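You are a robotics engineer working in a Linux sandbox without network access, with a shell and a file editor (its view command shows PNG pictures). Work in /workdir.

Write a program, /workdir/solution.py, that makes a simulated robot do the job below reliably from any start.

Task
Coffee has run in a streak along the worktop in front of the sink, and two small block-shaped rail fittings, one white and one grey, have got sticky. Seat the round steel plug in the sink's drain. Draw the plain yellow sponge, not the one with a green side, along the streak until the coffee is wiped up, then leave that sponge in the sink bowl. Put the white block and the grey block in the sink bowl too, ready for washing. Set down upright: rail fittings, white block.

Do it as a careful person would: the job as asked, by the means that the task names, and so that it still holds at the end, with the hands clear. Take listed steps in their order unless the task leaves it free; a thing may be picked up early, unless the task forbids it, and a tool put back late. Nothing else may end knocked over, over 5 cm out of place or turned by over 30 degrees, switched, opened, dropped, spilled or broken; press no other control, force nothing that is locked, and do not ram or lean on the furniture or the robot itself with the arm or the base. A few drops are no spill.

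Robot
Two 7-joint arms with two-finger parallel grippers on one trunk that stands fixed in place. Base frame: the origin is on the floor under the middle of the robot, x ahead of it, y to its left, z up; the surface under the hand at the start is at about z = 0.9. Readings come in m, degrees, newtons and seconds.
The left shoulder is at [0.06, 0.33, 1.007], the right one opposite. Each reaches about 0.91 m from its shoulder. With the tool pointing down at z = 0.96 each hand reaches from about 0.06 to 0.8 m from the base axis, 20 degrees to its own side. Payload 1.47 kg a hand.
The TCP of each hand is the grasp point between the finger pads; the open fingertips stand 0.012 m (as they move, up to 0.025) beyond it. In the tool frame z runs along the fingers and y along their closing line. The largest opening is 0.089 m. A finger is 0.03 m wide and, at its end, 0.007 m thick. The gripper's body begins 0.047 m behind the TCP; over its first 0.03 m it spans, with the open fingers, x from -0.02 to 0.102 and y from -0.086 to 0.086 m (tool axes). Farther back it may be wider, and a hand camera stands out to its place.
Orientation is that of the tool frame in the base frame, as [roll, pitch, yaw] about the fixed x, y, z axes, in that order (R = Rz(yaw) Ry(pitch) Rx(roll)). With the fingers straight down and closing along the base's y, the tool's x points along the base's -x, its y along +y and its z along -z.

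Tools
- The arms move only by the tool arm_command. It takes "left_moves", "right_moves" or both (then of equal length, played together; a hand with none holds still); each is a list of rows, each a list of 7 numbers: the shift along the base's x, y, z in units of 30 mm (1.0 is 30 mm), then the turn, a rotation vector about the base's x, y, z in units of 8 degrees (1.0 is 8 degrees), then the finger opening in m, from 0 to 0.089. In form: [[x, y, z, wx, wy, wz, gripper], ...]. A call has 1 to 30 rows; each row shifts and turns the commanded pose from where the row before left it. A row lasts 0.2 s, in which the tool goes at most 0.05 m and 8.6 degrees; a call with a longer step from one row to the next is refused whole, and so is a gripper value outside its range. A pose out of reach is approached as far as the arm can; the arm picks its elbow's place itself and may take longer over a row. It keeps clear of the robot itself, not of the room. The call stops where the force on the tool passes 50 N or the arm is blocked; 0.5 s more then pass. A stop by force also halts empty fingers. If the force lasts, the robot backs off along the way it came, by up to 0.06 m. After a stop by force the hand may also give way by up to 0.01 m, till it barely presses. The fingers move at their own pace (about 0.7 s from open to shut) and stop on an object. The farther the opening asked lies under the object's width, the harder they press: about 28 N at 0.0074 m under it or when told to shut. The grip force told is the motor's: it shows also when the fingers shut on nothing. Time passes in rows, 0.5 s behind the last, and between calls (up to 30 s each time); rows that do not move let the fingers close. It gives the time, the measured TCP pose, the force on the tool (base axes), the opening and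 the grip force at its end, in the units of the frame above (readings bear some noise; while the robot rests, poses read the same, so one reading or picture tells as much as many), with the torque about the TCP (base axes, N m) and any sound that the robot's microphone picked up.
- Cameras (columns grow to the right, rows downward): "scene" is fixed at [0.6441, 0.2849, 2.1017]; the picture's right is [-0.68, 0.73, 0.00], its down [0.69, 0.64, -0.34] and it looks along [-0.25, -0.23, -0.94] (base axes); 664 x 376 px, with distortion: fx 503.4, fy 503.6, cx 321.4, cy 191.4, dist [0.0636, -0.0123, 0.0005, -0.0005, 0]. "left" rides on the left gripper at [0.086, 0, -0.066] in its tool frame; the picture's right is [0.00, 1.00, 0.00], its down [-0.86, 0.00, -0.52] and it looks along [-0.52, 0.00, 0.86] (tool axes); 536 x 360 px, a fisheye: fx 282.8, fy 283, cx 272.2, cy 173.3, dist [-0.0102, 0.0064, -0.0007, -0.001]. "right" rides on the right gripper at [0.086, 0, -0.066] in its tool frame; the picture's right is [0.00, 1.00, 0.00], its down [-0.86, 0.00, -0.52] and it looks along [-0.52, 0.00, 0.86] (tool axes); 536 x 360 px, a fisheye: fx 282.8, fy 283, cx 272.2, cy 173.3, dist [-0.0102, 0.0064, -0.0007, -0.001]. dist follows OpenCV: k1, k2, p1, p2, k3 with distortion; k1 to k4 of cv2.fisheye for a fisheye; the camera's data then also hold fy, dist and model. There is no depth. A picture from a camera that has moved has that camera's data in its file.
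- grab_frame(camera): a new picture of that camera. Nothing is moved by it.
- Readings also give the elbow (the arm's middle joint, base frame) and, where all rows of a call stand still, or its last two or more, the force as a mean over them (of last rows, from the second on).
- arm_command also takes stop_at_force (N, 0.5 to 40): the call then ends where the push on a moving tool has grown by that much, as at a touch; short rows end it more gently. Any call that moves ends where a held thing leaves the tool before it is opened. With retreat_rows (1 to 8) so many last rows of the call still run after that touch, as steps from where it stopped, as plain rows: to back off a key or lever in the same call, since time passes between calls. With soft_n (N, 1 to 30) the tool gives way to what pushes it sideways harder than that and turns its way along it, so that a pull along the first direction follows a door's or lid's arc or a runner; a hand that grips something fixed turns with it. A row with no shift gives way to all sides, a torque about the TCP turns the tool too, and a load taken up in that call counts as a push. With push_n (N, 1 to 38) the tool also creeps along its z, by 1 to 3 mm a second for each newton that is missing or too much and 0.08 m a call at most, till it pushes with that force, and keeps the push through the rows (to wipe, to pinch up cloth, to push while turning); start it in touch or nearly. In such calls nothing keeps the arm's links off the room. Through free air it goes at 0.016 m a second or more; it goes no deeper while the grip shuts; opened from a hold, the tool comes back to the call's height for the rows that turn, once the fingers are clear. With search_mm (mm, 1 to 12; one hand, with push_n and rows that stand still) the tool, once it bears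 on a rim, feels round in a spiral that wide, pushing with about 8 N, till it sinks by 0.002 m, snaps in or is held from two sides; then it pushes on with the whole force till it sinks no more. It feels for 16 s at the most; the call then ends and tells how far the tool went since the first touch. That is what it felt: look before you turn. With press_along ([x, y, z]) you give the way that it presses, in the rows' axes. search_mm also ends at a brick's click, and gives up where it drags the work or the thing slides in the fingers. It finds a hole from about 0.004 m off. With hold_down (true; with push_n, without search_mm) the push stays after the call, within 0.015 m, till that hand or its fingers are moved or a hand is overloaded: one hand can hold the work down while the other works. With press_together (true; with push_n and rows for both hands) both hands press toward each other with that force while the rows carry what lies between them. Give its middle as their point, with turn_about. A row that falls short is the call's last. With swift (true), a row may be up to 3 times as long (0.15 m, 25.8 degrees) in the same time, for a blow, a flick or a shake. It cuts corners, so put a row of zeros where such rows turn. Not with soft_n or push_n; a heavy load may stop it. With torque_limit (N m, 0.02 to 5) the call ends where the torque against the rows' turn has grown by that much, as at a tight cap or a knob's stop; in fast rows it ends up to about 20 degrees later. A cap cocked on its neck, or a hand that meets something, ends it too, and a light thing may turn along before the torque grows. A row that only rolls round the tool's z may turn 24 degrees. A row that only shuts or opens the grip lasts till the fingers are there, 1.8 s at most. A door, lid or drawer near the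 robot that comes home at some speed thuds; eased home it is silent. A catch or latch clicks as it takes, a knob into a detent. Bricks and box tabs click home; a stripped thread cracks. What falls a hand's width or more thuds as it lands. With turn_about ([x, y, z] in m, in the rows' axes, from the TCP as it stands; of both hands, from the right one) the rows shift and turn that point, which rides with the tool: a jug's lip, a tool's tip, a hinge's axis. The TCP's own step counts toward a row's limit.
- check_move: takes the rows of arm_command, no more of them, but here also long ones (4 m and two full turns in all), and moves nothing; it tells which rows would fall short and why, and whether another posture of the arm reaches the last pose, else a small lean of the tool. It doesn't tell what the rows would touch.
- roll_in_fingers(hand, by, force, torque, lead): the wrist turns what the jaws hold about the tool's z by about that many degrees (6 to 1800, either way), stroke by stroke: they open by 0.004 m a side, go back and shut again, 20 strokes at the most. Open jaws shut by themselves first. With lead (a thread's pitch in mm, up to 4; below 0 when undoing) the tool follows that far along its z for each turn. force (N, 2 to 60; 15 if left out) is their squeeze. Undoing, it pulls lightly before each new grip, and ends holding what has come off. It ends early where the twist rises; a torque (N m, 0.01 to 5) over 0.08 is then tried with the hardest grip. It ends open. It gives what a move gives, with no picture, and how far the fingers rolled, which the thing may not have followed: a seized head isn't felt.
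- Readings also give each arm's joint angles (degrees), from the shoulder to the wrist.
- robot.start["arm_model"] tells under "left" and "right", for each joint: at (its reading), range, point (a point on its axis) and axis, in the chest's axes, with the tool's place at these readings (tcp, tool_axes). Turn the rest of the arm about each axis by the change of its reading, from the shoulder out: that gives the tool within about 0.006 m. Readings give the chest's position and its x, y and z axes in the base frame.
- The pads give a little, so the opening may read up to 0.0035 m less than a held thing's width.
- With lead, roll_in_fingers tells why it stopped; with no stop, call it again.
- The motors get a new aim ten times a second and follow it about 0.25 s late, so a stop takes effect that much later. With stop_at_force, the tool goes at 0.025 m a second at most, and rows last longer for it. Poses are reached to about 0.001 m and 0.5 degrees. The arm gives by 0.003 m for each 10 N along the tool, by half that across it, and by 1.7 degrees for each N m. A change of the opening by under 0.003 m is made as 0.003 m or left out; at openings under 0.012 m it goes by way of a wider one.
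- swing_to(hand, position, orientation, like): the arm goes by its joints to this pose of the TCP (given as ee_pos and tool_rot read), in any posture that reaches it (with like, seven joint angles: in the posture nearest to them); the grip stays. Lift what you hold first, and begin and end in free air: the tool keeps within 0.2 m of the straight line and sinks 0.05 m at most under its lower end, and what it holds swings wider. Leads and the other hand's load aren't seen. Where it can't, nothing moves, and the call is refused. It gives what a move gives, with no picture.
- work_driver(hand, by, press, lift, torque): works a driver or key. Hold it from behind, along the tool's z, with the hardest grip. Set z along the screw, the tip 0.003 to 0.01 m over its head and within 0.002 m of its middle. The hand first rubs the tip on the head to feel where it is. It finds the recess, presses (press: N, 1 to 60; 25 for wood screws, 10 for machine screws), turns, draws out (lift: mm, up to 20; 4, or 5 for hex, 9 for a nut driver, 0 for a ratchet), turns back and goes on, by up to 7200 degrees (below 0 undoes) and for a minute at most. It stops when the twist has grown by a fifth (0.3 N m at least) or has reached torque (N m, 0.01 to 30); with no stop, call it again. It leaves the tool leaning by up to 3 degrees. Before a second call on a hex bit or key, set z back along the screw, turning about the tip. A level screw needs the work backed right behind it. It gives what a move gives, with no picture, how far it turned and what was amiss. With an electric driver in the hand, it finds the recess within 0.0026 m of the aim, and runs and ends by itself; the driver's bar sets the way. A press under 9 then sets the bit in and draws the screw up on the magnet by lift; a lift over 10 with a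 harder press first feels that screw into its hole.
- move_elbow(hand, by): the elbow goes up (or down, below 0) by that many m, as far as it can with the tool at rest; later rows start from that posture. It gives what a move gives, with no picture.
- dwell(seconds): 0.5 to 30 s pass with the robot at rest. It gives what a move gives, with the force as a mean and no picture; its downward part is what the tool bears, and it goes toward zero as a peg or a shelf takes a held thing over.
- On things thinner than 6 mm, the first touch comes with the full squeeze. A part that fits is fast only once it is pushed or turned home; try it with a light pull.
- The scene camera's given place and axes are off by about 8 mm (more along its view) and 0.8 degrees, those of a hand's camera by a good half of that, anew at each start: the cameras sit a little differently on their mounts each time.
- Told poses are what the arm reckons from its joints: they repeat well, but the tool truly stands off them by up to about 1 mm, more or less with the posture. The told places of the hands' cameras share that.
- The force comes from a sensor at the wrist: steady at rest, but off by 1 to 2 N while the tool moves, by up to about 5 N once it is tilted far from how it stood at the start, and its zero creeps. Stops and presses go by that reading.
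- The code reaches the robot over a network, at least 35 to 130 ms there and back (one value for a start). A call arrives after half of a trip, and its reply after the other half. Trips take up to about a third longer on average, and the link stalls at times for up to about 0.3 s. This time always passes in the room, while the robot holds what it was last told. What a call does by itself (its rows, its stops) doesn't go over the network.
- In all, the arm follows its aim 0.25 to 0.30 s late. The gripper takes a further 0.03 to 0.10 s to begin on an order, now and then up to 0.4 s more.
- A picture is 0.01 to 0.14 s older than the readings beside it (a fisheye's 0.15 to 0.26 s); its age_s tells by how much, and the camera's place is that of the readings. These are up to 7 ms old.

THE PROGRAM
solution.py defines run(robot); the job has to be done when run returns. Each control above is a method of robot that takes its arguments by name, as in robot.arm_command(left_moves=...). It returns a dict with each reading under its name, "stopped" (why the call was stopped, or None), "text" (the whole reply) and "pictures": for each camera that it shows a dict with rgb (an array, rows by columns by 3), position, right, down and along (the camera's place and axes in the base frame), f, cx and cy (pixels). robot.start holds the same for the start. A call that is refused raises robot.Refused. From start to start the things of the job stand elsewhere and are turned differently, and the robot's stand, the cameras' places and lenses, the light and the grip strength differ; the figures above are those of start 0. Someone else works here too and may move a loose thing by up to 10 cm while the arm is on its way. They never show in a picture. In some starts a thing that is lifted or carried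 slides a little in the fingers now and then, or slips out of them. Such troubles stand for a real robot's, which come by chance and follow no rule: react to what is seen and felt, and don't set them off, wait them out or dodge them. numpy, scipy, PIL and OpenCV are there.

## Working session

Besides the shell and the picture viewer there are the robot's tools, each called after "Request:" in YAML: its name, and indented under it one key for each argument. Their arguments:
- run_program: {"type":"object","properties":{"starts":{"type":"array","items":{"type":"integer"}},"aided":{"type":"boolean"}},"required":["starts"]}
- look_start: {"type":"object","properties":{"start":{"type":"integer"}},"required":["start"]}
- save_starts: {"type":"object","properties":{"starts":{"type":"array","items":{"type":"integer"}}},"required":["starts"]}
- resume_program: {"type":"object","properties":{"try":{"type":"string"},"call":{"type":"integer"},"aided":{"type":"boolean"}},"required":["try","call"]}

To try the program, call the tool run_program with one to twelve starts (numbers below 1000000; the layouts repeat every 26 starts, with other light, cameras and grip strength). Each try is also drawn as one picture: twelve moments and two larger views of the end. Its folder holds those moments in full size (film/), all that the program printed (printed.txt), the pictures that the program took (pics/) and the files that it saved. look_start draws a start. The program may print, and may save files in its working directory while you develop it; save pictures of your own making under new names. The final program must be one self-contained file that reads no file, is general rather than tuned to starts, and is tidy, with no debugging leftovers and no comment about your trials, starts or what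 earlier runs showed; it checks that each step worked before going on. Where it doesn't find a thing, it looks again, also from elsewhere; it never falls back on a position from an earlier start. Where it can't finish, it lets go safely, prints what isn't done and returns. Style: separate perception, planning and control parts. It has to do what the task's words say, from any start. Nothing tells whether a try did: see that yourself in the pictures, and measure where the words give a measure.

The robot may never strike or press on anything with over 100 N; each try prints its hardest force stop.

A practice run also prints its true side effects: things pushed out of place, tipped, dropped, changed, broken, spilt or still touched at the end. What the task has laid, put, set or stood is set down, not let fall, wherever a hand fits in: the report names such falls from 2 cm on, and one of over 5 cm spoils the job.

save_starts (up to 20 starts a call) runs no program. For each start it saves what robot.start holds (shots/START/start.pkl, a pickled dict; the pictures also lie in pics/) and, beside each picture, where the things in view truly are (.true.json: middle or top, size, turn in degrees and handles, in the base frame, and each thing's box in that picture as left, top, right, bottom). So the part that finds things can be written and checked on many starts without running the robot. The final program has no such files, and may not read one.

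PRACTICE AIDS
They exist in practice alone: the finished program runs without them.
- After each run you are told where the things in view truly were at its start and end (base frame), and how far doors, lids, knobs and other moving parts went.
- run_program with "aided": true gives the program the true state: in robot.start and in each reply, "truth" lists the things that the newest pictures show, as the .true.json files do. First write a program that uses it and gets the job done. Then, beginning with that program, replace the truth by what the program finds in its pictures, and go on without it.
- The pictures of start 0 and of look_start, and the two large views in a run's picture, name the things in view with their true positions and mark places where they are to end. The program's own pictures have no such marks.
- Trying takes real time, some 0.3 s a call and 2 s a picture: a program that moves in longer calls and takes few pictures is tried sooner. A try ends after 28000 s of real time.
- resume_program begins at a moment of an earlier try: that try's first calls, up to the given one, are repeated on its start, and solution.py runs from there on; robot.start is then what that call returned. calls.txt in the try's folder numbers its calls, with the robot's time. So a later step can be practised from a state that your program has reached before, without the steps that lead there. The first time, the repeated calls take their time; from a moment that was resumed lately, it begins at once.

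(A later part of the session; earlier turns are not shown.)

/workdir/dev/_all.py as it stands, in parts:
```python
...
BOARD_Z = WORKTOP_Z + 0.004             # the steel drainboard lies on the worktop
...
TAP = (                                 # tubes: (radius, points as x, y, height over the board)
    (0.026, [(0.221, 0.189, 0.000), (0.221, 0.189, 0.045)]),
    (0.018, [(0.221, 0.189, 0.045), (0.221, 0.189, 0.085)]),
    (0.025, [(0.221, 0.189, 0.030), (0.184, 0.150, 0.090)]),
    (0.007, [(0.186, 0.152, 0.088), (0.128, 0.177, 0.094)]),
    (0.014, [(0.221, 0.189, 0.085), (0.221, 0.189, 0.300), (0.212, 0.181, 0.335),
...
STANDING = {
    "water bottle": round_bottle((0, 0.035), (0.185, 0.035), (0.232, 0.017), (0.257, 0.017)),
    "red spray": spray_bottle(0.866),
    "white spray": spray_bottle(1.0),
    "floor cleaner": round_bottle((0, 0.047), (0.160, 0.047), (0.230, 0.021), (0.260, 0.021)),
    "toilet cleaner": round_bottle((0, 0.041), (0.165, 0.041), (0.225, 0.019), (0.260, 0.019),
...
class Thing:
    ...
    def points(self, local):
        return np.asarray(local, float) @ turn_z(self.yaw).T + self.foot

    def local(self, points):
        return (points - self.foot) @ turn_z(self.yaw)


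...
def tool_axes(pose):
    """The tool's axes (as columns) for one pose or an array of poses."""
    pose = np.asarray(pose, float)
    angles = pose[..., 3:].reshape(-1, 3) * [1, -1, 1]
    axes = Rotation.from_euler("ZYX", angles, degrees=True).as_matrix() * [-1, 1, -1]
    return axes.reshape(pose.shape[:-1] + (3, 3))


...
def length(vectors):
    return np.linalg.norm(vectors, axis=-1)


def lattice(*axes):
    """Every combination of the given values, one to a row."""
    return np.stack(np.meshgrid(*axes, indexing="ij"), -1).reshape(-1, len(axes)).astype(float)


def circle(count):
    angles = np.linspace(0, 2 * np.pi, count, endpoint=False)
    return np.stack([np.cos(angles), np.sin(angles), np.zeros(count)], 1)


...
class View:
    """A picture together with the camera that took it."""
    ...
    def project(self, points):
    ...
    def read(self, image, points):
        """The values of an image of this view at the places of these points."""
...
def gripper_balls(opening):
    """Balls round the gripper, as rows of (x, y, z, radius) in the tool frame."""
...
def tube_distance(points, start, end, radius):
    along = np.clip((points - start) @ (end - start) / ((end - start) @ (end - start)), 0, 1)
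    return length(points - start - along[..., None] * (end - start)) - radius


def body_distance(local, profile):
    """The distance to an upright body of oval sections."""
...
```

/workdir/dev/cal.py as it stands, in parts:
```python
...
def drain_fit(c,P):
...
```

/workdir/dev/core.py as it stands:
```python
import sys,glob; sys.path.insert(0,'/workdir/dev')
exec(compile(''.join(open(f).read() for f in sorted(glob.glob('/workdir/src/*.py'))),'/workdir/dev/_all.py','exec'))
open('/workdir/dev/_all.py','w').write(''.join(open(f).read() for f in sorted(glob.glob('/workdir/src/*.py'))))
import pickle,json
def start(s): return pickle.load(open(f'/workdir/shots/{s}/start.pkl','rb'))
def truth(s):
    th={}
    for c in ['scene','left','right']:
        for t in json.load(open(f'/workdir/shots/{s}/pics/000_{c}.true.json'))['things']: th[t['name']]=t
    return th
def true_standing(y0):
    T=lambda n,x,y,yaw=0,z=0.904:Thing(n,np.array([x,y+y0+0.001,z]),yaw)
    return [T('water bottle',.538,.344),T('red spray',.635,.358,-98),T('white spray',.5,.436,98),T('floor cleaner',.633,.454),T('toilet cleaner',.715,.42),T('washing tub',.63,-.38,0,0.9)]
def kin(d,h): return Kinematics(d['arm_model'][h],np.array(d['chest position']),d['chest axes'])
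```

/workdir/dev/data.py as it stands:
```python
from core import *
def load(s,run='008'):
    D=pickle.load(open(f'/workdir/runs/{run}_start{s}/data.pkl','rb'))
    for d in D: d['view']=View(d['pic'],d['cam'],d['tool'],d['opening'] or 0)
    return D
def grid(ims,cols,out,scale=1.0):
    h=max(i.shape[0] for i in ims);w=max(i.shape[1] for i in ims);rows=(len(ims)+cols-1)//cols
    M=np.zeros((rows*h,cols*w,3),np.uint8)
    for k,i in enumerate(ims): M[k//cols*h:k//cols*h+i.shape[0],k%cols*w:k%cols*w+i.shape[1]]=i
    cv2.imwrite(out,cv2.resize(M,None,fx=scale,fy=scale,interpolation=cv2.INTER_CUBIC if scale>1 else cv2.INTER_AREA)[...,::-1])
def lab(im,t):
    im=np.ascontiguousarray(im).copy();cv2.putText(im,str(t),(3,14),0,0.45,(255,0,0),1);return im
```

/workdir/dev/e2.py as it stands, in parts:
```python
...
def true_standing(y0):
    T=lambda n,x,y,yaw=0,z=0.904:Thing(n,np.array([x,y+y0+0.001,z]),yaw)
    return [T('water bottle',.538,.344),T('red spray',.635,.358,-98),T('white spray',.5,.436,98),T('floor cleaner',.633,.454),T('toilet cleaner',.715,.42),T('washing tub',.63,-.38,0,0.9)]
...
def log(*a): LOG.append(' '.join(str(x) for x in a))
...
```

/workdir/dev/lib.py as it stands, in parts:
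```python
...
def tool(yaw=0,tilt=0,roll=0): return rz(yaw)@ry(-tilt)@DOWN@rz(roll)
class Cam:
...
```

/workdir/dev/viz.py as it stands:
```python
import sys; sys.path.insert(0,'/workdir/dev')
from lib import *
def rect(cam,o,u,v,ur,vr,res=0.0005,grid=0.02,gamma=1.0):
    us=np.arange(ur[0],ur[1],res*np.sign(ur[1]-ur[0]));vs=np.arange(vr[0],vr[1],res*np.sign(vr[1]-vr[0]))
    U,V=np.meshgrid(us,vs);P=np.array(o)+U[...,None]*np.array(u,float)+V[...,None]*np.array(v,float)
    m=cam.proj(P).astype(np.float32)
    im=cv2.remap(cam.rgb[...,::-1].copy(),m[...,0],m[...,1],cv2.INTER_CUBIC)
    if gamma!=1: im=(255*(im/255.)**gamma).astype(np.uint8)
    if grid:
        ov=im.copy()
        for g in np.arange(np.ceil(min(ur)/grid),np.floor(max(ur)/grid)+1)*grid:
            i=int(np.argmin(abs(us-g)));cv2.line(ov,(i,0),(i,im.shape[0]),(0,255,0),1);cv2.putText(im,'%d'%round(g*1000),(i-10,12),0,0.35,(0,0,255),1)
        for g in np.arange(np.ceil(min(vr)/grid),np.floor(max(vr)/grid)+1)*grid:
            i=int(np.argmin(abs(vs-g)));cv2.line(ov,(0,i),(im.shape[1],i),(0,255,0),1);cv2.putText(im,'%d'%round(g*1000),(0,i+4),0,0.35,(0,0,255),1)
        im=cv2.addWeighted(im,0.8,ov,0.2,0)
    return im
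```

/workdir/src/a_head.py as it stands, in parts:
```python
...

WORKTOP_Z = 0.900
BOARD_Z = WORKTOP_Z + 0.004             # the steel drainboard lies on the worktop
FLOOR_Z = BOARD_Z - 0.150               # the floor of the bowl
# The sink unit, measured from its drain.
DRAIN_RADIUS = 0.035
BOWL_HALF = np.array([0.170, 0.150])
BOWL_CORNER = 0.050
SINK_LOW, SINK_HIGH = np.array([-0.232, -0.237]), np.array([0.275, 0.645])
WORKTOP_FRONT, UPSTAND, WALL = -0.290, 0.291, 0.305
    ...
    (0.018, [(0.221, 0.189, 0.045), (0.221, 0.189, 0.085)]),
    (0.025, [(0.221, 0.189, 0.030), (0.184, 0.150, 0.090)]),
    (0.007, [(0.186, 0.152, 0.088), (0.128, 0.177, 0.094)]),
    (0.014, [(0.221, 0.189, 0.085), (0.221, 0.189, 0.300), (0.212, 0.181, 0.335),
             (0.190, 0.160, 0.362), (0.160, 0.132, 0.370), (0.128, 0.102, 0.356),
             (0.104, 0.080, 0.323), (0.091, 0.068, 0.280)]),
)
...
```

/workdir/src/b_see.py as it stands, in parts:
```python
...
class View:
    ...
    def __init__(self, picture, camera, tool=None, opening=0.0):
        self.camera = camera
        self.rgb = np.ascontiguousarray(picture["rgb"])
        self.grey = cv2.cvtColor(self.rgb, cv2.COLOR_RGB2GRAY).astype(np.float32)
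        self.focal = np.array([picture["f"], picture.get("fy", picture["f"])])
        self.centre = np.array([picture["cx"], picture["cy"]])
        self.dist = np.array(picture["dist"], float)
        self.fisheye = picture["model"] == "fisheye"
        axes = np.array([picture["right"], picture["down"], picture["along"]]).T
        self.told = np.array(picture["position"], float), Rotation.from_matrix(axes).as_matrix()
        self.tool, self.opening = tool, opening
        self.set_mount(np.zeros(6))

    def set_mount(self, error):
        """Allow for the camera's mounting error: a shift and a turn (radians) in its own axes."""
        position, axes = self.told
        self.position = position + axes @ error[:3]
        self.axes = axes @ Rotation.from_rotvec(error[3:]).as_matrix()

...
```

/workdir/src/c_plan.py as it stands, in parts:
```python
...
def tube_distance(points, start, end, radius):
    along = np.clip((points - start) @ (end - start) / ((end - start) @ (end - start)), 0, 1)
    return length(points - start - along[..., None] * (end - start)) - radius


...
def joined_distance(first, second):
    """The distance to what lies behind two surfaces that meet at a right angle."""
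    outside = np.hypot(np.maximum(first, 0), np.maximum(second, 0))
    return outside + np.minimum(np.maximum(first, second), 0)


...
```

View /workdir/dev/m1.png

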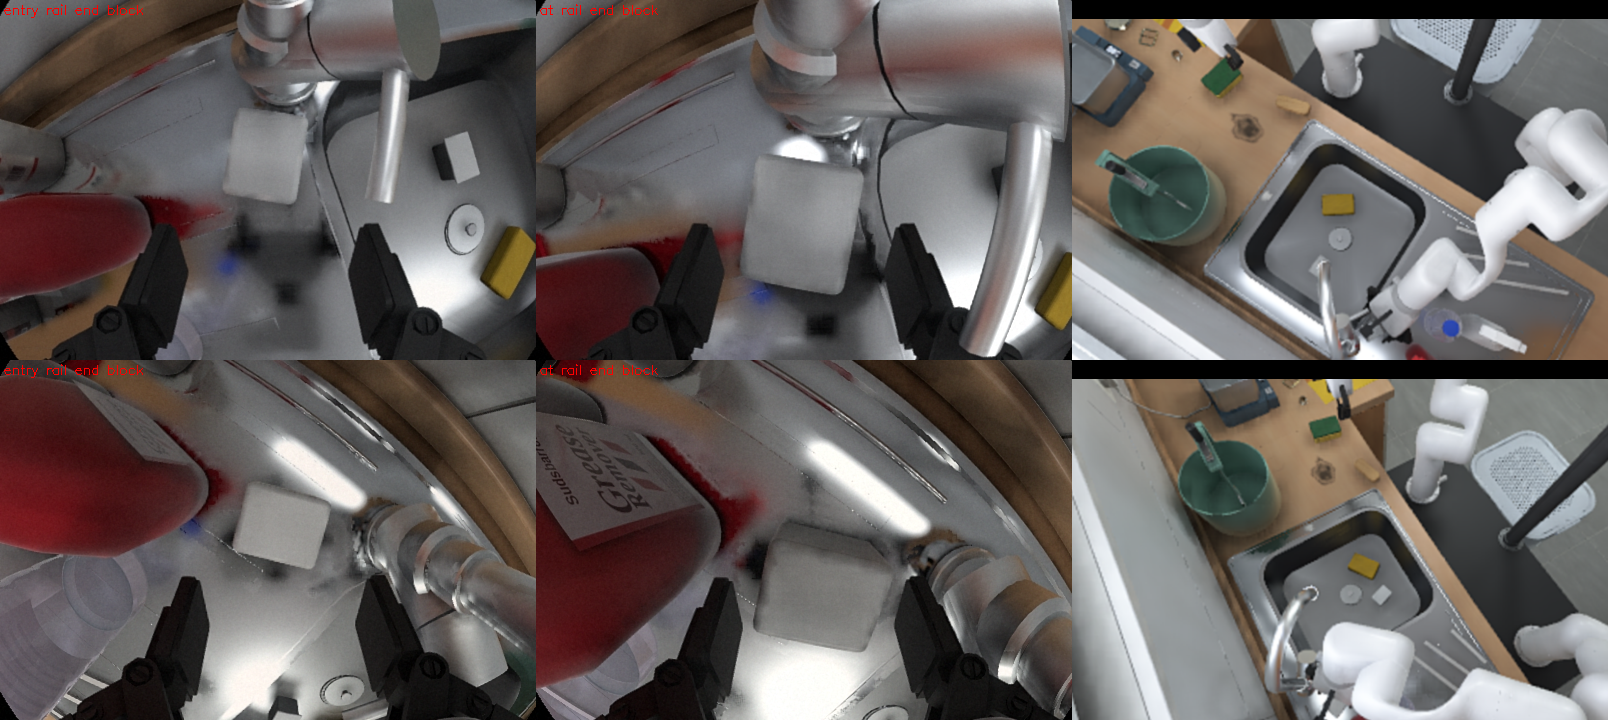

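```bash
cd /workdir/dev; cat > t3.py <<'E'
from data import *
for s in (28,29,31,32,33,37,38,41,43,46,47,51):
    D=load(s);E=[d for d in D if d['tag']=='at rail end block'][-1]
    dr=np.array(E['truth']['sink drain']['top']);B=gripper_balls(E['opening']);p=E['tool']
    C=B[:,:3]@tool_axes(p).T+p[:3];out=[]
    for i,(r,pts) in enumerate(TAP):
        pts=np.array(pts)+[dr[0],dr[1],BOARD_Z];d=np.min([tube_distance(C,a,b,r) for a,b in zip(pts,pts[1:])],0)-B[:,3];k=d.argmin()
        if d[k]<0.014: out.append('tap%d %.0f ball%s at%s'%(i,d[k]*1000,np.round(B[k,:3]*1000).astype(int),np.round((C[k]-[dr[0],dr[1],BOARD_Z])*1000).astype(int)))
    for t in true_standing(dr[1]):
        sh=STANDING[t.name];d=body_distance(t.local(C),sh.profile)-B[:,3]
        for r,pts in sh.tubes:
            pts=t.points(pts);d=np.minimum(d,np.min([tube_distance(C,a,b,r) for a,b in zip(pts,pts[1:])],0)-B[:,3])
        k=d.argmin()
        if d[k]<0.014: out.append('%s %.0f ball%s'%(t.name,d[k]*1000,np.round(B[k,:3]*1000).astype(int)))
    print(s,np.round(p[3:]),round(E['opening'],3),' | '.join(out))
E
python3 t3.py
```

```text
28 [ 87.  10. -10.] 0.068 tap3 13 ball[ 94   0 -80] at[128 135 107]
29 [134. -25. -10.] 0.073 
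31 [158. -35.  -5.] 0.071 tap3 13 ball[ 12  42 -57] at[ 98 188  95] | water bottle 8 ball[   0  -45 -165] | red spray 11 ball[  0 -72 -61]
32 [292.  -5.   5.] 0.076 tap2 10 ball[-47   7 -88] at[161 176 124] | tap3 6 ball[  0 -27 -75] at[113 209 112] | water bottle 8 ball[ 94   0 -80] | red spray 13 ball[ 94   0 -80]
33 [147. -30. -10.] 0.056 tap3 7 ball[ 12  42 -57] at[108 194  97] | tap4 11 ball[ 94   0 -80] at[175 195 164] | red spray 11 ball[  0 -67 -55]
37 [344.  -5.   0.] 0.074 tap3 13 ball[  0 -73 -62] at[158 189 110] | red spray 11 ball[ 12  42 -57]
38 [-7. 40.  5.] 0.054 tap3 12 ball[-12 -42 -57] at[102 194  92]
41 [61. -5.  5.] 0.054 tap0 11 ball[ 10 -34   7] at[217 233  32] | tap1 13 ball[ 12 -42 -57] at[230 230  95] | tap2 10 ball[ 94   0 -80] at[157 180 129] | tap3 12 ball[ 94   0 -80] at[157 180 129] | red spray 11 ball[  0  67 -55]
43 [96. 20. -5.] 0.08 
46 [ 7. -5.  0.] 0.083 tap1 12 ball[  0 -71 -58] at[216 223 103] | tap4 6 ball[  0 -76 -66] at[217 218 111] | red spray 6 ball[10 49 -1] | toilet cleaner 11 ball[  0  76 -66]
47 [217. -20.   1.] 0.069 tap0 14 ball[ 0 42  4] at[192 226  48] | tap1 8 ball[  0  66 -52] at[191 195 101] | tap2 9 ball[  0  71 -60] at[192 189 108] | tap4 6 ball[  0  71 -60] at[192 189 108] | red spray 8 ball[ 10 -42   4]
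51 [43. 10.  5.] 0.064 red spray 6 ball[  0  70 -58] | toilet cleaner 9 ball[-10  39   5]
```

```bash
cd /workdir/dev; cat > t3.py <<'E'
from data import *
ims=[]
for s in (31,33,47,32,41,28):
    D=load(s);E=[d for d in D if d['tag']=='at rail end block'][-1]
    dr=np.array(E['truth']['sink drain']['top']);p=E['tool'];v=E['view'];im=v.rgb.copy();o=np.array([dr[0],dr[1],BOARD_Z])
    tl=lambda q:np.round((np.array(q)+o-p[:3])@tool_axes(p)*1000).astype(int)
    print(s,'tip',tl(TAP[3][1][1]),'root',tl(TAP[3][1][0]),'cart',tl(TAP[2][1][1]),'riser',tl((.221,.189,.1)),round(E['opening'],3))
    for r,pts in TAP:
        pts=np.array(pts)+o
        for a,b in zip(pts,pts[1:]):
            ax=(b-a)/length(b-a);u=np.cross(ax,[1,0,0.1]);u/=length(u);w=np.cross(ax,u);c=circle(40)
            for t in np.linspace(0,1,3):
                P=a+(b-a)*t+r*(c[:,:1]*u+c[:,1:2]*w)
                for q in v.project(P): cv2.circle(im,tuple(int(x) for x in q),1,(0,255,0),-1)
    ims.append(lab(im,s))
grid(ims,3,'/workdir/dev/m1.png')
E
python3 t3.py
```

```text
31 tip [ 38  42 -38] root [86 47  3] cart [86 50  1] riser [108   0   8] 0.071
33 tip [ 33  48 -42] root [84 44 -4] cart [84 47 -7] riser [98 -6 -1] 0.056
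47 tip [-60  43 -67] root [-32  97 -50] cart [-34  98 -53] riser [ 19  89 -44] 0.069
32 tip [-37 -26 -60] root [-82  18 -54] cart [-83  15 -56] riser [-60  65 -59] 0.076
41 tip [107  20 -42] root [100 -43 -42] cart [103 -42 -43] riser [ 52 -54 -59] 0.054
28 tip [ 55   6 -61] root [ 77 -52 -48] cart [ 79 -51 -51] riser [ 37 -86 -48] 0.068
```

View /workdir/dev/m1.png

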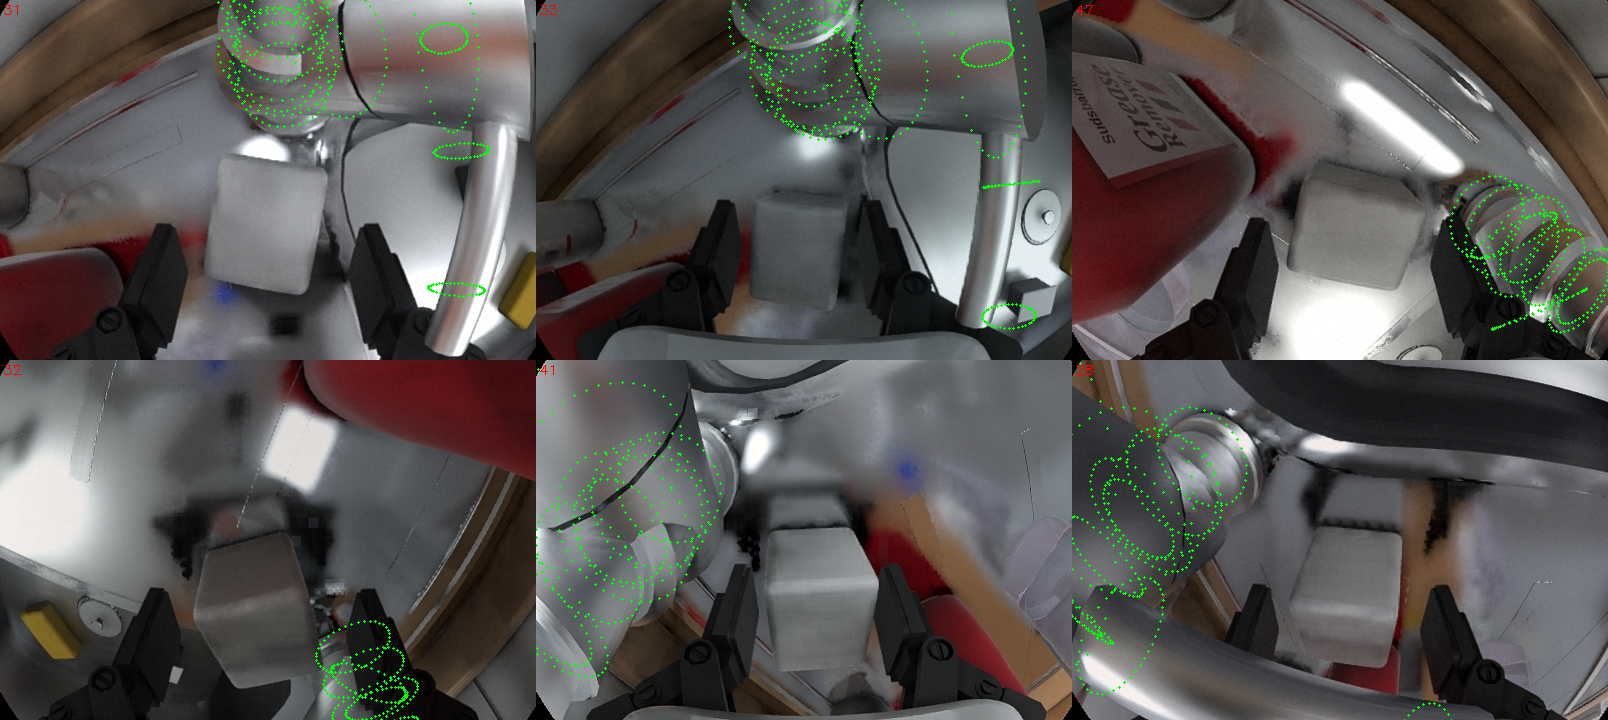

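```bash
cd /workdir/dev; cat > t3.py <<'E'
from data import *
for s in (28,29,31,32,33,37,38,41,43,46,47,51):
    D=load(s);o=[]
    for c in('left','right'):
        E=[d for d in D if d['cam']==c][0];p=E['tool'];v=E['view'];A=tool_axes(p)
        o+=[np.round((v.position-p[:3])@A*1000).astype(int),'pitch %.0f'%np.degrees(np.arctan2(*(v.axes[:,2]@A)[[0,2]])),'f %.0f'%v.focal[0],v.rgb.shape[:2],v.fisheye]
    print(s,*o)
o=[]
for s in range(26):
    d=start(s);v=View(d['pictures']['left'],'left');A=Rotation.from_euler('xyz',d['left_tool_rot'],degrees=True).as_matrix()
    o.append(np.r_[(v.position-d['left_ee_pos'])@A*1000,np.degrees(np.arctan2(*(v.axes[:,2]@A)[[0,2]])),v.focal[0],d['left_ee_pos'],d['right_ee_pos']])
print(np.round(np.min(o,0),2),np.round(np.max(o,0),2),sep='\n')
E
python3 t3.py
```

```text
28 [ 85   1 -67] pitch -31 f 283 (360, 536) True [ 85   0 -66] pitch -31 f 283 (360, 536) True
29 [ 86   0 -67] pitch -31 f 283 (360, 536) True [ 86   0 -66] pitch -31 f 283 (360, 536) True
31 [ 88   0 -67] pitch -31 f 283 (360, 536) True [ 87   0 -66] pitch -31 f 283 (360, 536) True
32 [ 85  -1 -67] pitch -31 f 283 (360, 536) True [ 86  -1 -66] pitch -31 f 283 (360, 536) True
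33 [ 86  -1 -67] pitch -31 f 283 (360, 536) True [ 87  -1 -66] pitch -31 f 283 (360, 536) True
37 [ 85  -1 -67] pitch -31 f 283 (360, 536) True [ 86  -1 -66] pitch -31 f 283 (360, 536) True
38 [ 87   1 -67] pitch -31 f 283 (360, 536) True [ 87   1 -66] pitch -31 f 283 (360, 536) True
41 [ 86   1 -67] pitch -31 f 283 (360, 536) True [ 86   1 -66] pitch -31 f 283 (360, 536) True
43 [ 87  -1 -67] pitch -31 f 283 (360, 536) True [ 87   0 -66] pitch -31 f 283 (360, 536) True
46 [ 85   1 -67] pitch -31 f 283 (360, 536) True [ 85   0 -66] pitch -31 f 283 (360, 536) True
47 [ 86  -1 -67] pitch -31 f 283 (360, 536) True [ 86  -1 -66] pitch -31 f 283 (360, 536) True
51 [ 86   0 -67] pitch -31 f 283 (360, 536) True [ 86   0 -66] pitch -31 f 283 (360, 536) True
[ 8.520e+01 -1.350e+00 -6.735e+01 -3.123e+01  2.828e+02  3.200e-01
  1.100e-01  1.130e+00  3.100e-01 -2.100e-01  1.130e+00]
[ 8.768e+01  1.470e+00 -6.545e+01 -3.096e+01  2.828e+02  4.000e-01
  2.300e-01  1.230e+00  3.800e-01 -7.000e-02  1.240e+00]
```

```bash
cd /workdir/dev; cat > t3.py <<'E'
from data import *
from cal import drain_fit
from lib import Cam
rs=np.arange(0,0.045,0.00125);P=[];ims=[]
for s in (28,29,31,32,33,37,38,41,43,46,47,51):
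    D=load(s);dr=np.array(D[0]['truth']['sink drain']['top'])
    E=[d for d in D if d['tag']=='L5'][0];v=E['view'];c,r,e=drain_fit(Cam(E['pic']),dr)
    pr=v.read(v.grey,c+rs[:,None,None]*circle(90)).mean(1);P.append(pr/pr[-4:].mean())
    if s in(28,33,47):
        print(s,[np.round((d['view'].position-d['tool'][:3])@tool_axes(d['tool'])*1000,1).tolist() for d in D if d['cam']=='left'][:8])
    for d in D[:3]:
        g=lattice(np.arange(-.06,.06,.001),np.arange(-.06,.06,.001),[0]).reshape(120,120,3)+dr
        ims.append(d['view'].read(d['view'].rgb,g))
print(np.round(rs*1000,1));print(np.round(np.mean(P,0),2))
grid(ims,12,'/workdir/dev/m1.png')
E
python3 t3.py
```

```text
28 [[85.3, 0.6, -67.3], [85.2, 0.7, -67.1], [85.1, 0.5, -67.2], [85.4, 0.6, -67.1], [85.0, 0.4, -67.2], [84.9, -0.5, -67.5], [85.7, -1.1, -66.9], [85.0, 0.6, -66.4]]
33 [[86.0, -0.8, -66.9], [85.8, -0.8, -67.2], [85.9, -0.9, -67.1], [85.9, -0.7, -67.1], [85.6, -0.8, -67.0], [86.3, -1.0, -66.9], [87.4, -0.6, -67.1], [85.6, -0.4, -66.8]]
47 [[85.7, -0.8, -67.0], [85.6, -0.9, -67.2], [85.9, -0.7, -66.9], [85.8, -0.6, -67.1], [85.8, -0.5, -67.0], [86.4, -1.0, -66.7], [86.9, -0.9, -67.0], [85.3, -0.6, -66.8]]
[ 0.   1.2  2.5  3.8  5.   6.2  7.5  8.8 10.  11.2 12.5 13.8 15.  16.2
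 17.5 18.8 20.  21.2 22.5 23.8 25.  26.2 27.5 28.8 30.  31.2 32.5 33.8
 35.  36.2 37.5 38.8 40.  41.2 42.5 43.8]
[0.29 0.37 0.56 0.8  1.   1.13 1.17 1.06 0.76 0.56 0.64 0.83 1.   1.05
 0.92 0.71 0.57 0.51 0.5  0.74 0.89 0.73 0.61 0.67 0.88 1.09 1.13 0.86
 0.59 0.76 0.96 0.99 0.99 1.   1.   1.01]
```

View /workdir/dev/m1.png

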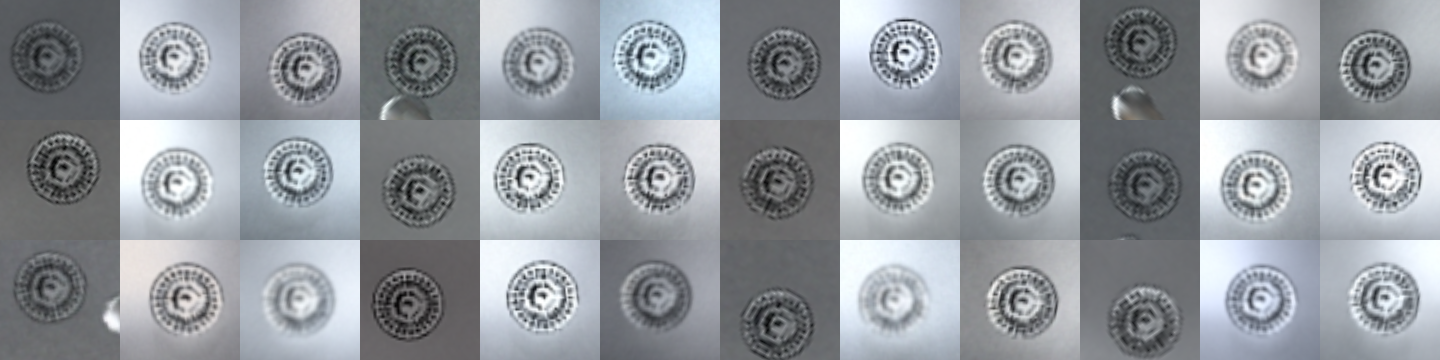

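```bash
cd /workdir; python3 - <<'E'
s=open('src/b_see.py').read()
s=s.replace('''        self.told = np.array(picture["position"], float), Rotation.from_matrix(axes).as_matrix()
''','''        place = picture["position"] if tool is None else tool[:3] + tool_axes(tool) @ CAMERA_ON_TOOL
        self.told = np.array(place, float), Rotation.from_matrix(axes).as_matrix()
''')
s+='''

def plane(low, high, z, cell):
    """A level grid of points, as an array of rows (along x) and columns (along y)."""
    xs, ys = (np.arange(a, b, cell) for a, b in zip(low[:2], high[:2]))
    return lattice(xs, ys, [z]).reshape(len(xs), len(ys), 3)


def blur(image, sigma):
    return cv2.GaussianBlur(image, (0, 0), sigma)


def spot_drain(view, centre, reach, cell):
    """Match the strainer's dark rings on the bowl's floor. Gives its middle and the match."""
    half = int(1.2 * DRAIN_RADIUS / cell)
    radius = np.hypot(*np.ogrid[-half:half + 1, -half:half + 1]) * cell
    rings = -sum(np.exp(-((radius - ring) / width) ** 2) for ring, width in DRAIN_RINGS)
    rings = rings.astype(np.float32)
    span = np.add(reach, half * cell)
    floor = plane(centre[:2] - span, centre[:2] + span, FLOOR_Z, cell)
    shade = np.log(view.read(view.grey, floor) + 20)
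    match = cv2.matchTemplate(shade - blur(shade, 0.004 / cell), rings - blur(rings, 0.004 / cell),
                              cv2.TM_CCOEFF_NORMED)
    row, column = np.unravel_index(match.argmax(), match.shape)
    peak = match[max(row - 1, 0):row + 2, max(column - 1, 0):column + 2]
    if peak.shape != (3, 3):
        return centre, 0.0
    shift = [(a - c) / (2 * (a - 2 * b + c) - 1e-9) for a, b, c in (peak[:, 1], peak[1])]
    return floor[row + half, column + half] + cell * np.array([*shift, 0]), match[row, column]


def find_drain(views):
    """Roughly where the drain is, if two pictures agree on it."""
    ahead = np.array([0.50, 0.0, FLOOR_Z])
    spots = [spot_drain(view, ahead, (0.22, 0.40), 0.001) for view in views]
    spots = np.array([spot for spot, match in spots if match > DRAIN_MATCH])
    groups = [spots[length(spots - spot) < 0.05] for spot in spots]
    best = max(groups, key=len, default=[])
    return np.median(best, axis=0) if len(best) > 1 else None


def calibrate(views, drain):
    """Fit the drain's place and the hand cameras' mounting errors to pictures of the drain."""
    sightings = []
    for view in views:
        view.set_mount(np.zeros(6))
        spot, match = spot_drain(view, drain, (0.03, 0.03), 0.0005)
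        if view.camera in HANDS and match > DRAIN_MATCH:
            sightings.append((view, view.project(spot)))
    expected = np.array([0.005] * 3 + [0.008] * 3)

    def unpack(values):
        return drain + [*values[:2] * 0.01, 0], dict(zip(HANDS, values[2:].reshape(2, 6) * expected))

    def misfit(values):
        middle, mounts = unpack(values)
        for view, _ in sightings:
            view.set_mount(mounts[view.camera])
        return np.concatenate([(view.project(middle) - pixel) / 0.3 for view, pixel in sightings]
                              + [values[2:]])
    fit = least_squares(misfit, np.zeros(14), loss="soft_l1", f_scale=2.0)
    return (*unpack(fit.x), [view.camera for view, _ in sightings], fit.fun)
'''
open('src/b_see.py','w').write(s)
s=open('src/a_head.py').read()
s=s.replace('''DRAIN_RADIUS = 0.035
''','''DRAIN_RADIUS = 0.035
DRAIN_RINGS = ((0.0, 0.004), (0.0115, 0.002), (0.0210, 0.003), (0.0275, 0.002), (0.0350, 0.0015))
DRAIN_MATCH = 0.3
''').replace('''WORKTOP_Z = 0.900
''','''HANDS = ("left", "right")
CAMERA_ON_TOOL = np.array([0.086, 0.0, -0.066])

WORKTOP_Z = 0.900
''')
open('src/a_head.py','w').write(s)
E
cd dev; cat > t3.py <<'E'
from data import *
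import time,core
for s in (28,29,31,32,33,37,38,41,43,46,47,51):
    D=load(s);dr=np.array(D[0]['truth']['sink drain']['top']);V=[d['view'] for d in D[:3]];t0=time.time()
    r=find_drain(V);t1=time.time();m=[round(float(spot_drain(v,dr,(.04,.04),.001)[1]),2) for v in V]
    m2=[round(float(spot_drain(v,dr+[0,.25,0],(.2,.2),.001)[1]),2) for v in V]
    S=[d['view'] for d in D if d['tag']=='start' or d['tag'][0] in 'LR']
    o=[]
    for mode in (0,1):
        if mode:
            for d in D: d['view'].told=(np.array(d['pic']['position']),d['view'].told[1])
        c,M,n,f=calibrate(S,r);o+=[np.round((c-dr)[:2]*1000,1),n.count('left'),n.count('right'),'rms %.2f'%(np.sqrt(np.mean(f[:-12]**2))*.3)]
        if not mode: o+=[np.round(M['left']*1000).astype(int)]
    print(s,np.round((r-dr)[:2]*1000),m,m2,*o,'%.1f'%(t1-t0))
E
OMP_NUM_THREADS=1 python3 t3.py
```

```text
28 [-3. -5.] [0.63, 0.56, 0.51] [0.12, 0.13, 0.13] [-0.4 -0.5] 8 5 rms 0.23 [-2 -4 -6  7 -3 -5] [ 0.8 -0.2] 8 5 rms 0.16 0.2
29 [ 1. -1.] [0.59, 0.53, 0.5] [0.39, 0.12, 0.2] [-0.6 -0.2] 8 5 rms 0.07 [ 4  3  5  3 10  0] [ 0.1 -0. ] 8 5 rms 0.08 0.2
31 [-2.  4.] [0.65, 0.54, 0.5] [0.15, 0.12, 0.13] [-0.7  0.2] 8 5 rms 0.11 [ 2 -2  3 -4  3  2] [-1.5  0.2] 8 5 rms 0.14 0.1
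32 [-4.  0.] [0.63, 0.52, 0.51] [0.14, 0.12, 0.13] [0.  1.2] 8 5 rms 0.16 [ 4 -2 -3  6  6 -2] [0.9 0.6] 8 5 rms 0.18 0.2
33 [-8. -2.] [0.64, 0.54, 0.5] [0.16, 0.13, 0.13] [0.2 0.4] 7 5 rms 0.10 [  3   3 -10 -10   7  -5] [ 0.3 -0.4] 7 5 rms 0.08 0.1
37 [-1. -2.] [0.56, 0.53, 0.48] [0.13, 0.15, 0.15] [-0.1 -0.6] 8 5 rms 0.08 [ 0 -1 -6 -4  4 -6] [ 0.8 -1.2] 8 5 rms 0.15 0.1
38 [ 1. -2.] [0.57, 0.56, 0.51] [0.18, 0.13, 0.13] [0.3 0. ] 8 5 rms 0.08 [ 0  2 -1  6  4  0] [-0.3  0.5] 8 5 rms 0.13 0.1
41 [5. 4.] [0.61, 0.56, 0.53] [0.14, 0.13, 0.13] [ 0.3 -0.1] 8 5 rms 0.18 [-4  2 -5 -4  2  2] [0.4 0.5] 8 5 rms 0.09 0.1
43 [ 0. -1.] [0.6, 0.42, 0.43] [0.13, 0.13, 0.13] [-0.2 -0.1] 6 4 rms 0.08 [-1  0  5  5  2 -8] [-0.9 -0.7] 5 4 rms 0.06 0.1
46 [-4. -5.] [0.66, 0.53, 0.45] [0.18, 0.13, 0.12] [0.2 0.5] 7 5 rms 0.10 [ 4 -1 -1 -9  5 -4] [1.2 0.7] 7 5 rms 0.17 0.1
47 [ 2. -3.] [0.58, 0.47, 0.49] [0.12, 0.12, 0.15] [0.2 0.6] 8 5 rms 0.13 [-5  1  0  2  3  4] [0.9 0. ] 8 5 rms 0.16 0.1
51 [-0.  3.] [0.49, 0.56, 0.48] [0.12, 0.14, 0.12] [-0.2 -0.3] 8 5 rms 0.11 [-2 -4  0 -6 -1 -7] [0.3 0.2] 8 5 rms 0.09 0.2
```

```bash
cd /workdir; python3 - <<'E'
s=open('src/b_see.py').read()
s=s.replace('''    match = cv2.matchTemplate(shade - blur(shade, 0.004 / cell), rings - blur(rings, 0.004 / cell),
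                              cv2.TM_CCOEFF_NORMED)
''','''    shade, rings = (blur(image, 0.001 / cell) - blur(image, 0.004 / cell) for image in (shade, rings))
    match = cv2.matchTemplate(shade, rings, cv2.TM_CCOEFF_NORMED)
''')
open('src/b_see.py','w').write(s)
E
cd dev; cat >> data.py <<'E'
import os
def loadc(s,run='008'):
    D=load(s,run);f=f'/workdir/runs/{run}_start{s}/cal.pkl'
    if not os.path.exists(f):
        c,M,n,_=calibrate([d['view'] for d in D if d['tag']=='start' or d['tag'][0] in 'LR'],find_drain([d['view'] for d in D[:3]]));pickle.dump((c,M),open(f,'wb'));print('cal',s,n.count('left'),n.count('right'))
    c,M=pickle.load(open(f,'rb'))
    for d in D:
        if d['cam'] in M: d['view'].set_mount(M[d['cam']])
    return D,c
SS=(28,29,31,32,33,37,38,41,43,46,47,51)
def tubes(im,v,T,o,n=3):
    for r,pts in T:
        pts=np.array(pts)+o
        for a,b in zip(pts,pts[1:]):
            ax=(b-a)/length(b-a);u=np.cross(ax,[1,0,0.1]);u/=length(u);w=np.cross(ax,u);c=circle(40)
            for t in np.linspace(0,1,n):
                P=a+(b-a)*t+r*(c[:,:1]*u+c[:,1:2]*w)
                for q in v.project(P): cv2.circle(im,tuple(int(x) for x in q),1,(0,255,0),-1)
E
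cat > t3.py <<'E'
from data import *
ims=[]
for s,tag in ((31,'at'),(31,'entry'),(33,'at'),(33,'entry'),(47,'at'),(41,'entry')):
    D,dr=loadc(s);E=[d for d in D if d['tag']==tag+' rail end block'][-1]
    v=E['view'];im=v.rgb.copy();tubes(im,v,TAP,np.array([dr[0],dr[1],BOARD_Z]),2)
    ims.append(lab(im,s))
grid(ims,3,'/workdir/dev/m1.png')
E
python3 t3.py
```

```text
cal 31 8 5
cal 33 7 5
cal 47 8 5
cal 41 8 5
```

View /workdir/dev/m1.png

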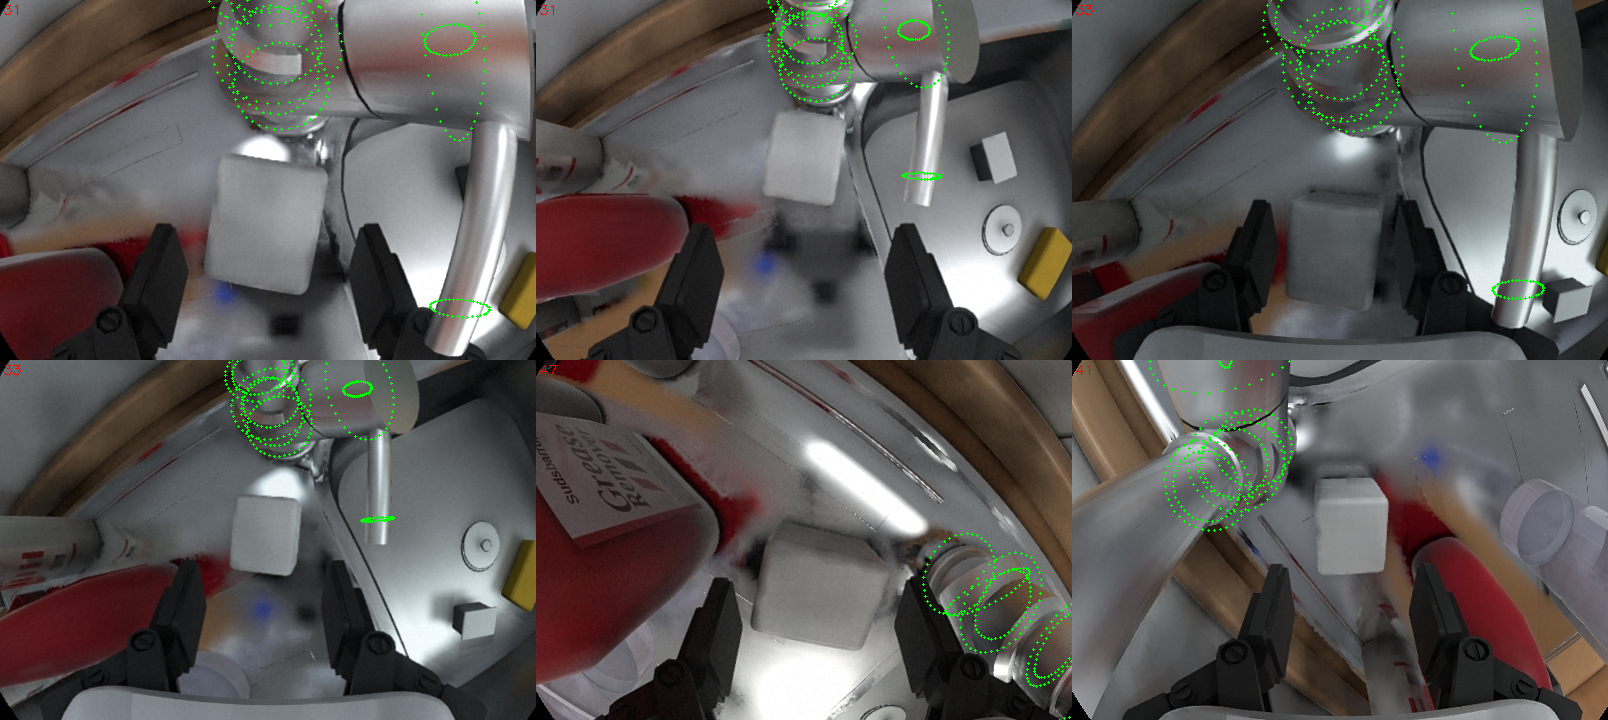

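```bash
cd /workdir/dev; cat > t3.py <<'E'
from data import *
V=[];O=[]
for s,tag in ((31,'at'),(31,'entry'),(33,'at'),(33,'entry')):
    D,dr=loadc(s);V.append([d for d in D if d['tag']==tag+' rail end block'][-1]['view']);O.append(np.array([dr[0],dr[1],BOARD_Z]))
def tri(px):
    r=least_squares(lambda x:np.concatenate([v.project(o+x)-p for v,o,p in zip(V,O,px)]),[.13,.17,.09]);return np.round(r.x*1000,1),np.round(r.fun)
print('tip',*tri([(447,350),(381,205),(438,322),(377,183)]))
print('root',*tri([(497,125),(398,73),(465,135),(379,70)]))
ims=[]
piv=np.array([.194,.161,.074]);ax=np.array([-.45,-.52,.72]);ax/=length(ax)
for v,o in zip(V,O):
    im=cv2.resize(v.rgb,None,fx=1,fy=1);tubes(im,v,[(0.021,[piv,piv+ax*.036])],o,2);ims.append(im[:200,200:])
D,dr=loadc(29)
for t in('L2','L3','L4'):
    v=[d for d in D if d['tag']==t][0]['view'];o=np.array([dr[0],dr[1],BOARD_Z]);im=v.rgb.copy();tubes(im,v,[(0.021,[piv,piv+ax*.036])],o,2);q=v.project(o+piv).astype(int);ims.append(cv2.resize(im[max(q[1]-50,0):q[1]+50,q[0]-84:q[0]+84],None,fx=2,fy=2,interpolation=cv2.INTER_CUBIC))
grid(ims,4,'/workdir/dev/m1.png')
E
python3 t3.py
```

```text
tip [119.2 182.1  94.5] [-1. -1.  0. -1.  1.  1.  0.  0.]
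root [162.1 158.3  97.6] [-0.  2. -1.  0.  1. -1. -2. -1.]
cal 29 8 5
```

View /workdir/dev/m1.png

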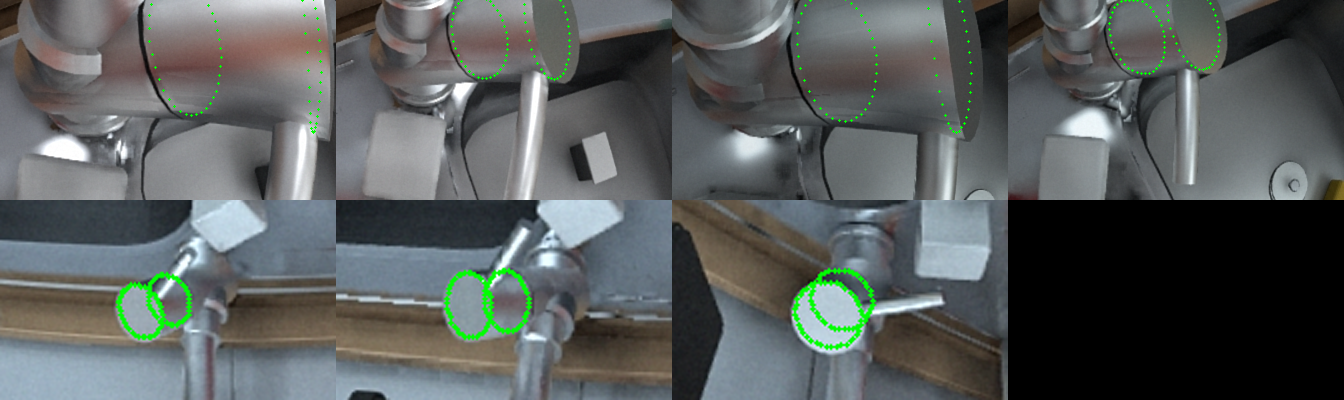

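```bash
cd /workdir; python3 - <<'E'
s=open('src/a_head.py').read()
s=s.replace('''    (0.025, [(0.221, 0.189, 0.030), (0.184, 0.150, 0.090)]),
    (0.007, [(0.186, 0.152, 0.088), (0.128, 0.177, 0.094)]),
''','''    (0.025, [(0.218, 0.188, 0.036), (0.180, 0.145, 0.097)]),
    (0.008, [(0.178, 0.149, 0.099), (0.113, 0.185, 0.094)]),
''').replace('''(0.104, 0.080, 0.323), (0.091, 0.068, 0.280)]''','''(0.104, 0.080, 0.323), (0.089, 0.066, 0.273)]''')
open('src/a_head.py','w').write(s)
s=open('src/c_plan.py').read()
s=s.replace('''    along = np.clip((points - start) @ (end - start) / ((end - start) @ (end - start)), 0, 1)
    return length(points - start - along[..., None] * (end - start)) - radius
''','''    """The distance to a round rod, made a little longer so that bends have no gaps."""
    span = length(end - start)
    offsets = points - (start + end) / 2
    along = offsets @ (end - start) / span
    across = length(offsets - along[..., None] * (end - start) / span)
    return joined_distance(across - radius, np.abs(along) - span / 2 - 0.25 * radius)
''')
open('src/c_plan.py','w').write(s)
E
cd dev; cat > t4.py <<'E'
from data import *
for s in SS:
    D=load(s);E=[d for d in D if d['tag']=='at rail end block'][-1]
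    dr=np.array(E['truth']['sink drain']['top']);B=gripper_balls(E['opening']);p=E['tool']
    C=B[:,:3]@tool_axes(p).T+p[:3];out=[]
    for i,(r,pts) in enumerate(TAP):
        pts=np.array(pts)+[dr[0],dr[1],BOARD_Z];d=np.min([tube_distance(C,a,b,r) for a,b in zip(pts,pts[1:])],0)-B[:,3];k=d.argmin()
        if d[k]<0.012: out.append('tap%d %.0f ball%s at%s'%(i,d[k]*1000,np.round(B[k,:3]*1000).astype(int),np.round((C[k]-[dr[0],dr[1],BOARD_Z])*1000).astype(int)))
    print(s,np.round(p[3:]),round(E['opening'],3),' | '.join(out))
E
python3 t4.py; cat > t3.py <<'E'
from data import *
ims=[]
for s,tag in ((29,'L0'),(29,'L3'),(29,'L4'),(29,'L2'),(46,'entry rail end block'),(51,'entry rail end block')):
    D,dr=loadc(s);v=[d for d in D if d['tag']==tag][0]['view'];im=v.rgb.copy()
    for t in true_standing(dr[1])[:5]:
        sh=STANDING[t.name];tubes(im,v,[(r,t.points(p)) for r,p in sh.tubes],np.zeros(3),2)
        for h,a,b in sh.profile:
            c=circle(60);P=np.c_[c[:,0]*b+np.sign(c[:,0])*(a-b),c[:,1]*b,0*c[:,0]+h]
            for q in v.project(t.points(P)): cv2.circle(im,tuple(int(x) for x in q),0,(255,255,0),-1)
    ims.append(lab(im,s))
grid(ims,3,'/workdir/dev/m1.png',1.15)
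E
python3 t3.py
```

```text
28 [ 87.  10. -10.] 0.068 tap3 9 ball[ 94   0 -80] at[128 135 107]
29 [134. -25. -10.] 0.073 tap3 3 ball[ 12  25 -57] at[ 99 196  97]
31 [158. -35.  -5.] 0.071 tap3 1 ball[ 12  42 -57] at[ 98 188  95]
32 [292.  -5.   5.] 0.076 tap2 6 ball[-47   7 -88] at[161 176 124] | tap3 -5 ball[  0 -27 -75] at[113 209 112]
33 [147. -30. -10.] 0.056 tap3 -6 ball[ 12  42 -57] at[108 194  97] | tap4 11 ball[ 94   0 -80] at[175 195 164]
37 [344.  -5.   0.] 0.074 tap3 12 ball[  0 -73 -62] at[158 189 110]
38 [-7. 40.  5.] 0.054 tap3 -0 ball[-12 -42 -57] at[102 194  92]
41 [61. -5.  5.] 0.054 tap0 11 ball[ 10 -34   7] at[217 233  32] | tap2 6 ball[ 94   0 -80] at[157 180 129] | tap3 7 ball[ 94   0 -80] at[157 180 129]
43 [96. 20. -5.] 0.08 
46 [ 7. -5.  0.] 0.083 tap4 6 ball[  0 -76 -66] at[217 218 111]
47 [217. -20.   1.] 0.069 tap1 8 ball[  0  58 -43] at[189 203  92] | tap2 9 ball[  0  71 -60] at[192 189 108] | tap3 12 ball[-47   7 -88] at[110 209 118] | tap4 6 ball[  0  71 -60] at[192 189 108]
51 [43. 10.  5.] 0.064 
cal 46 7 5
cal 51 8 5
```

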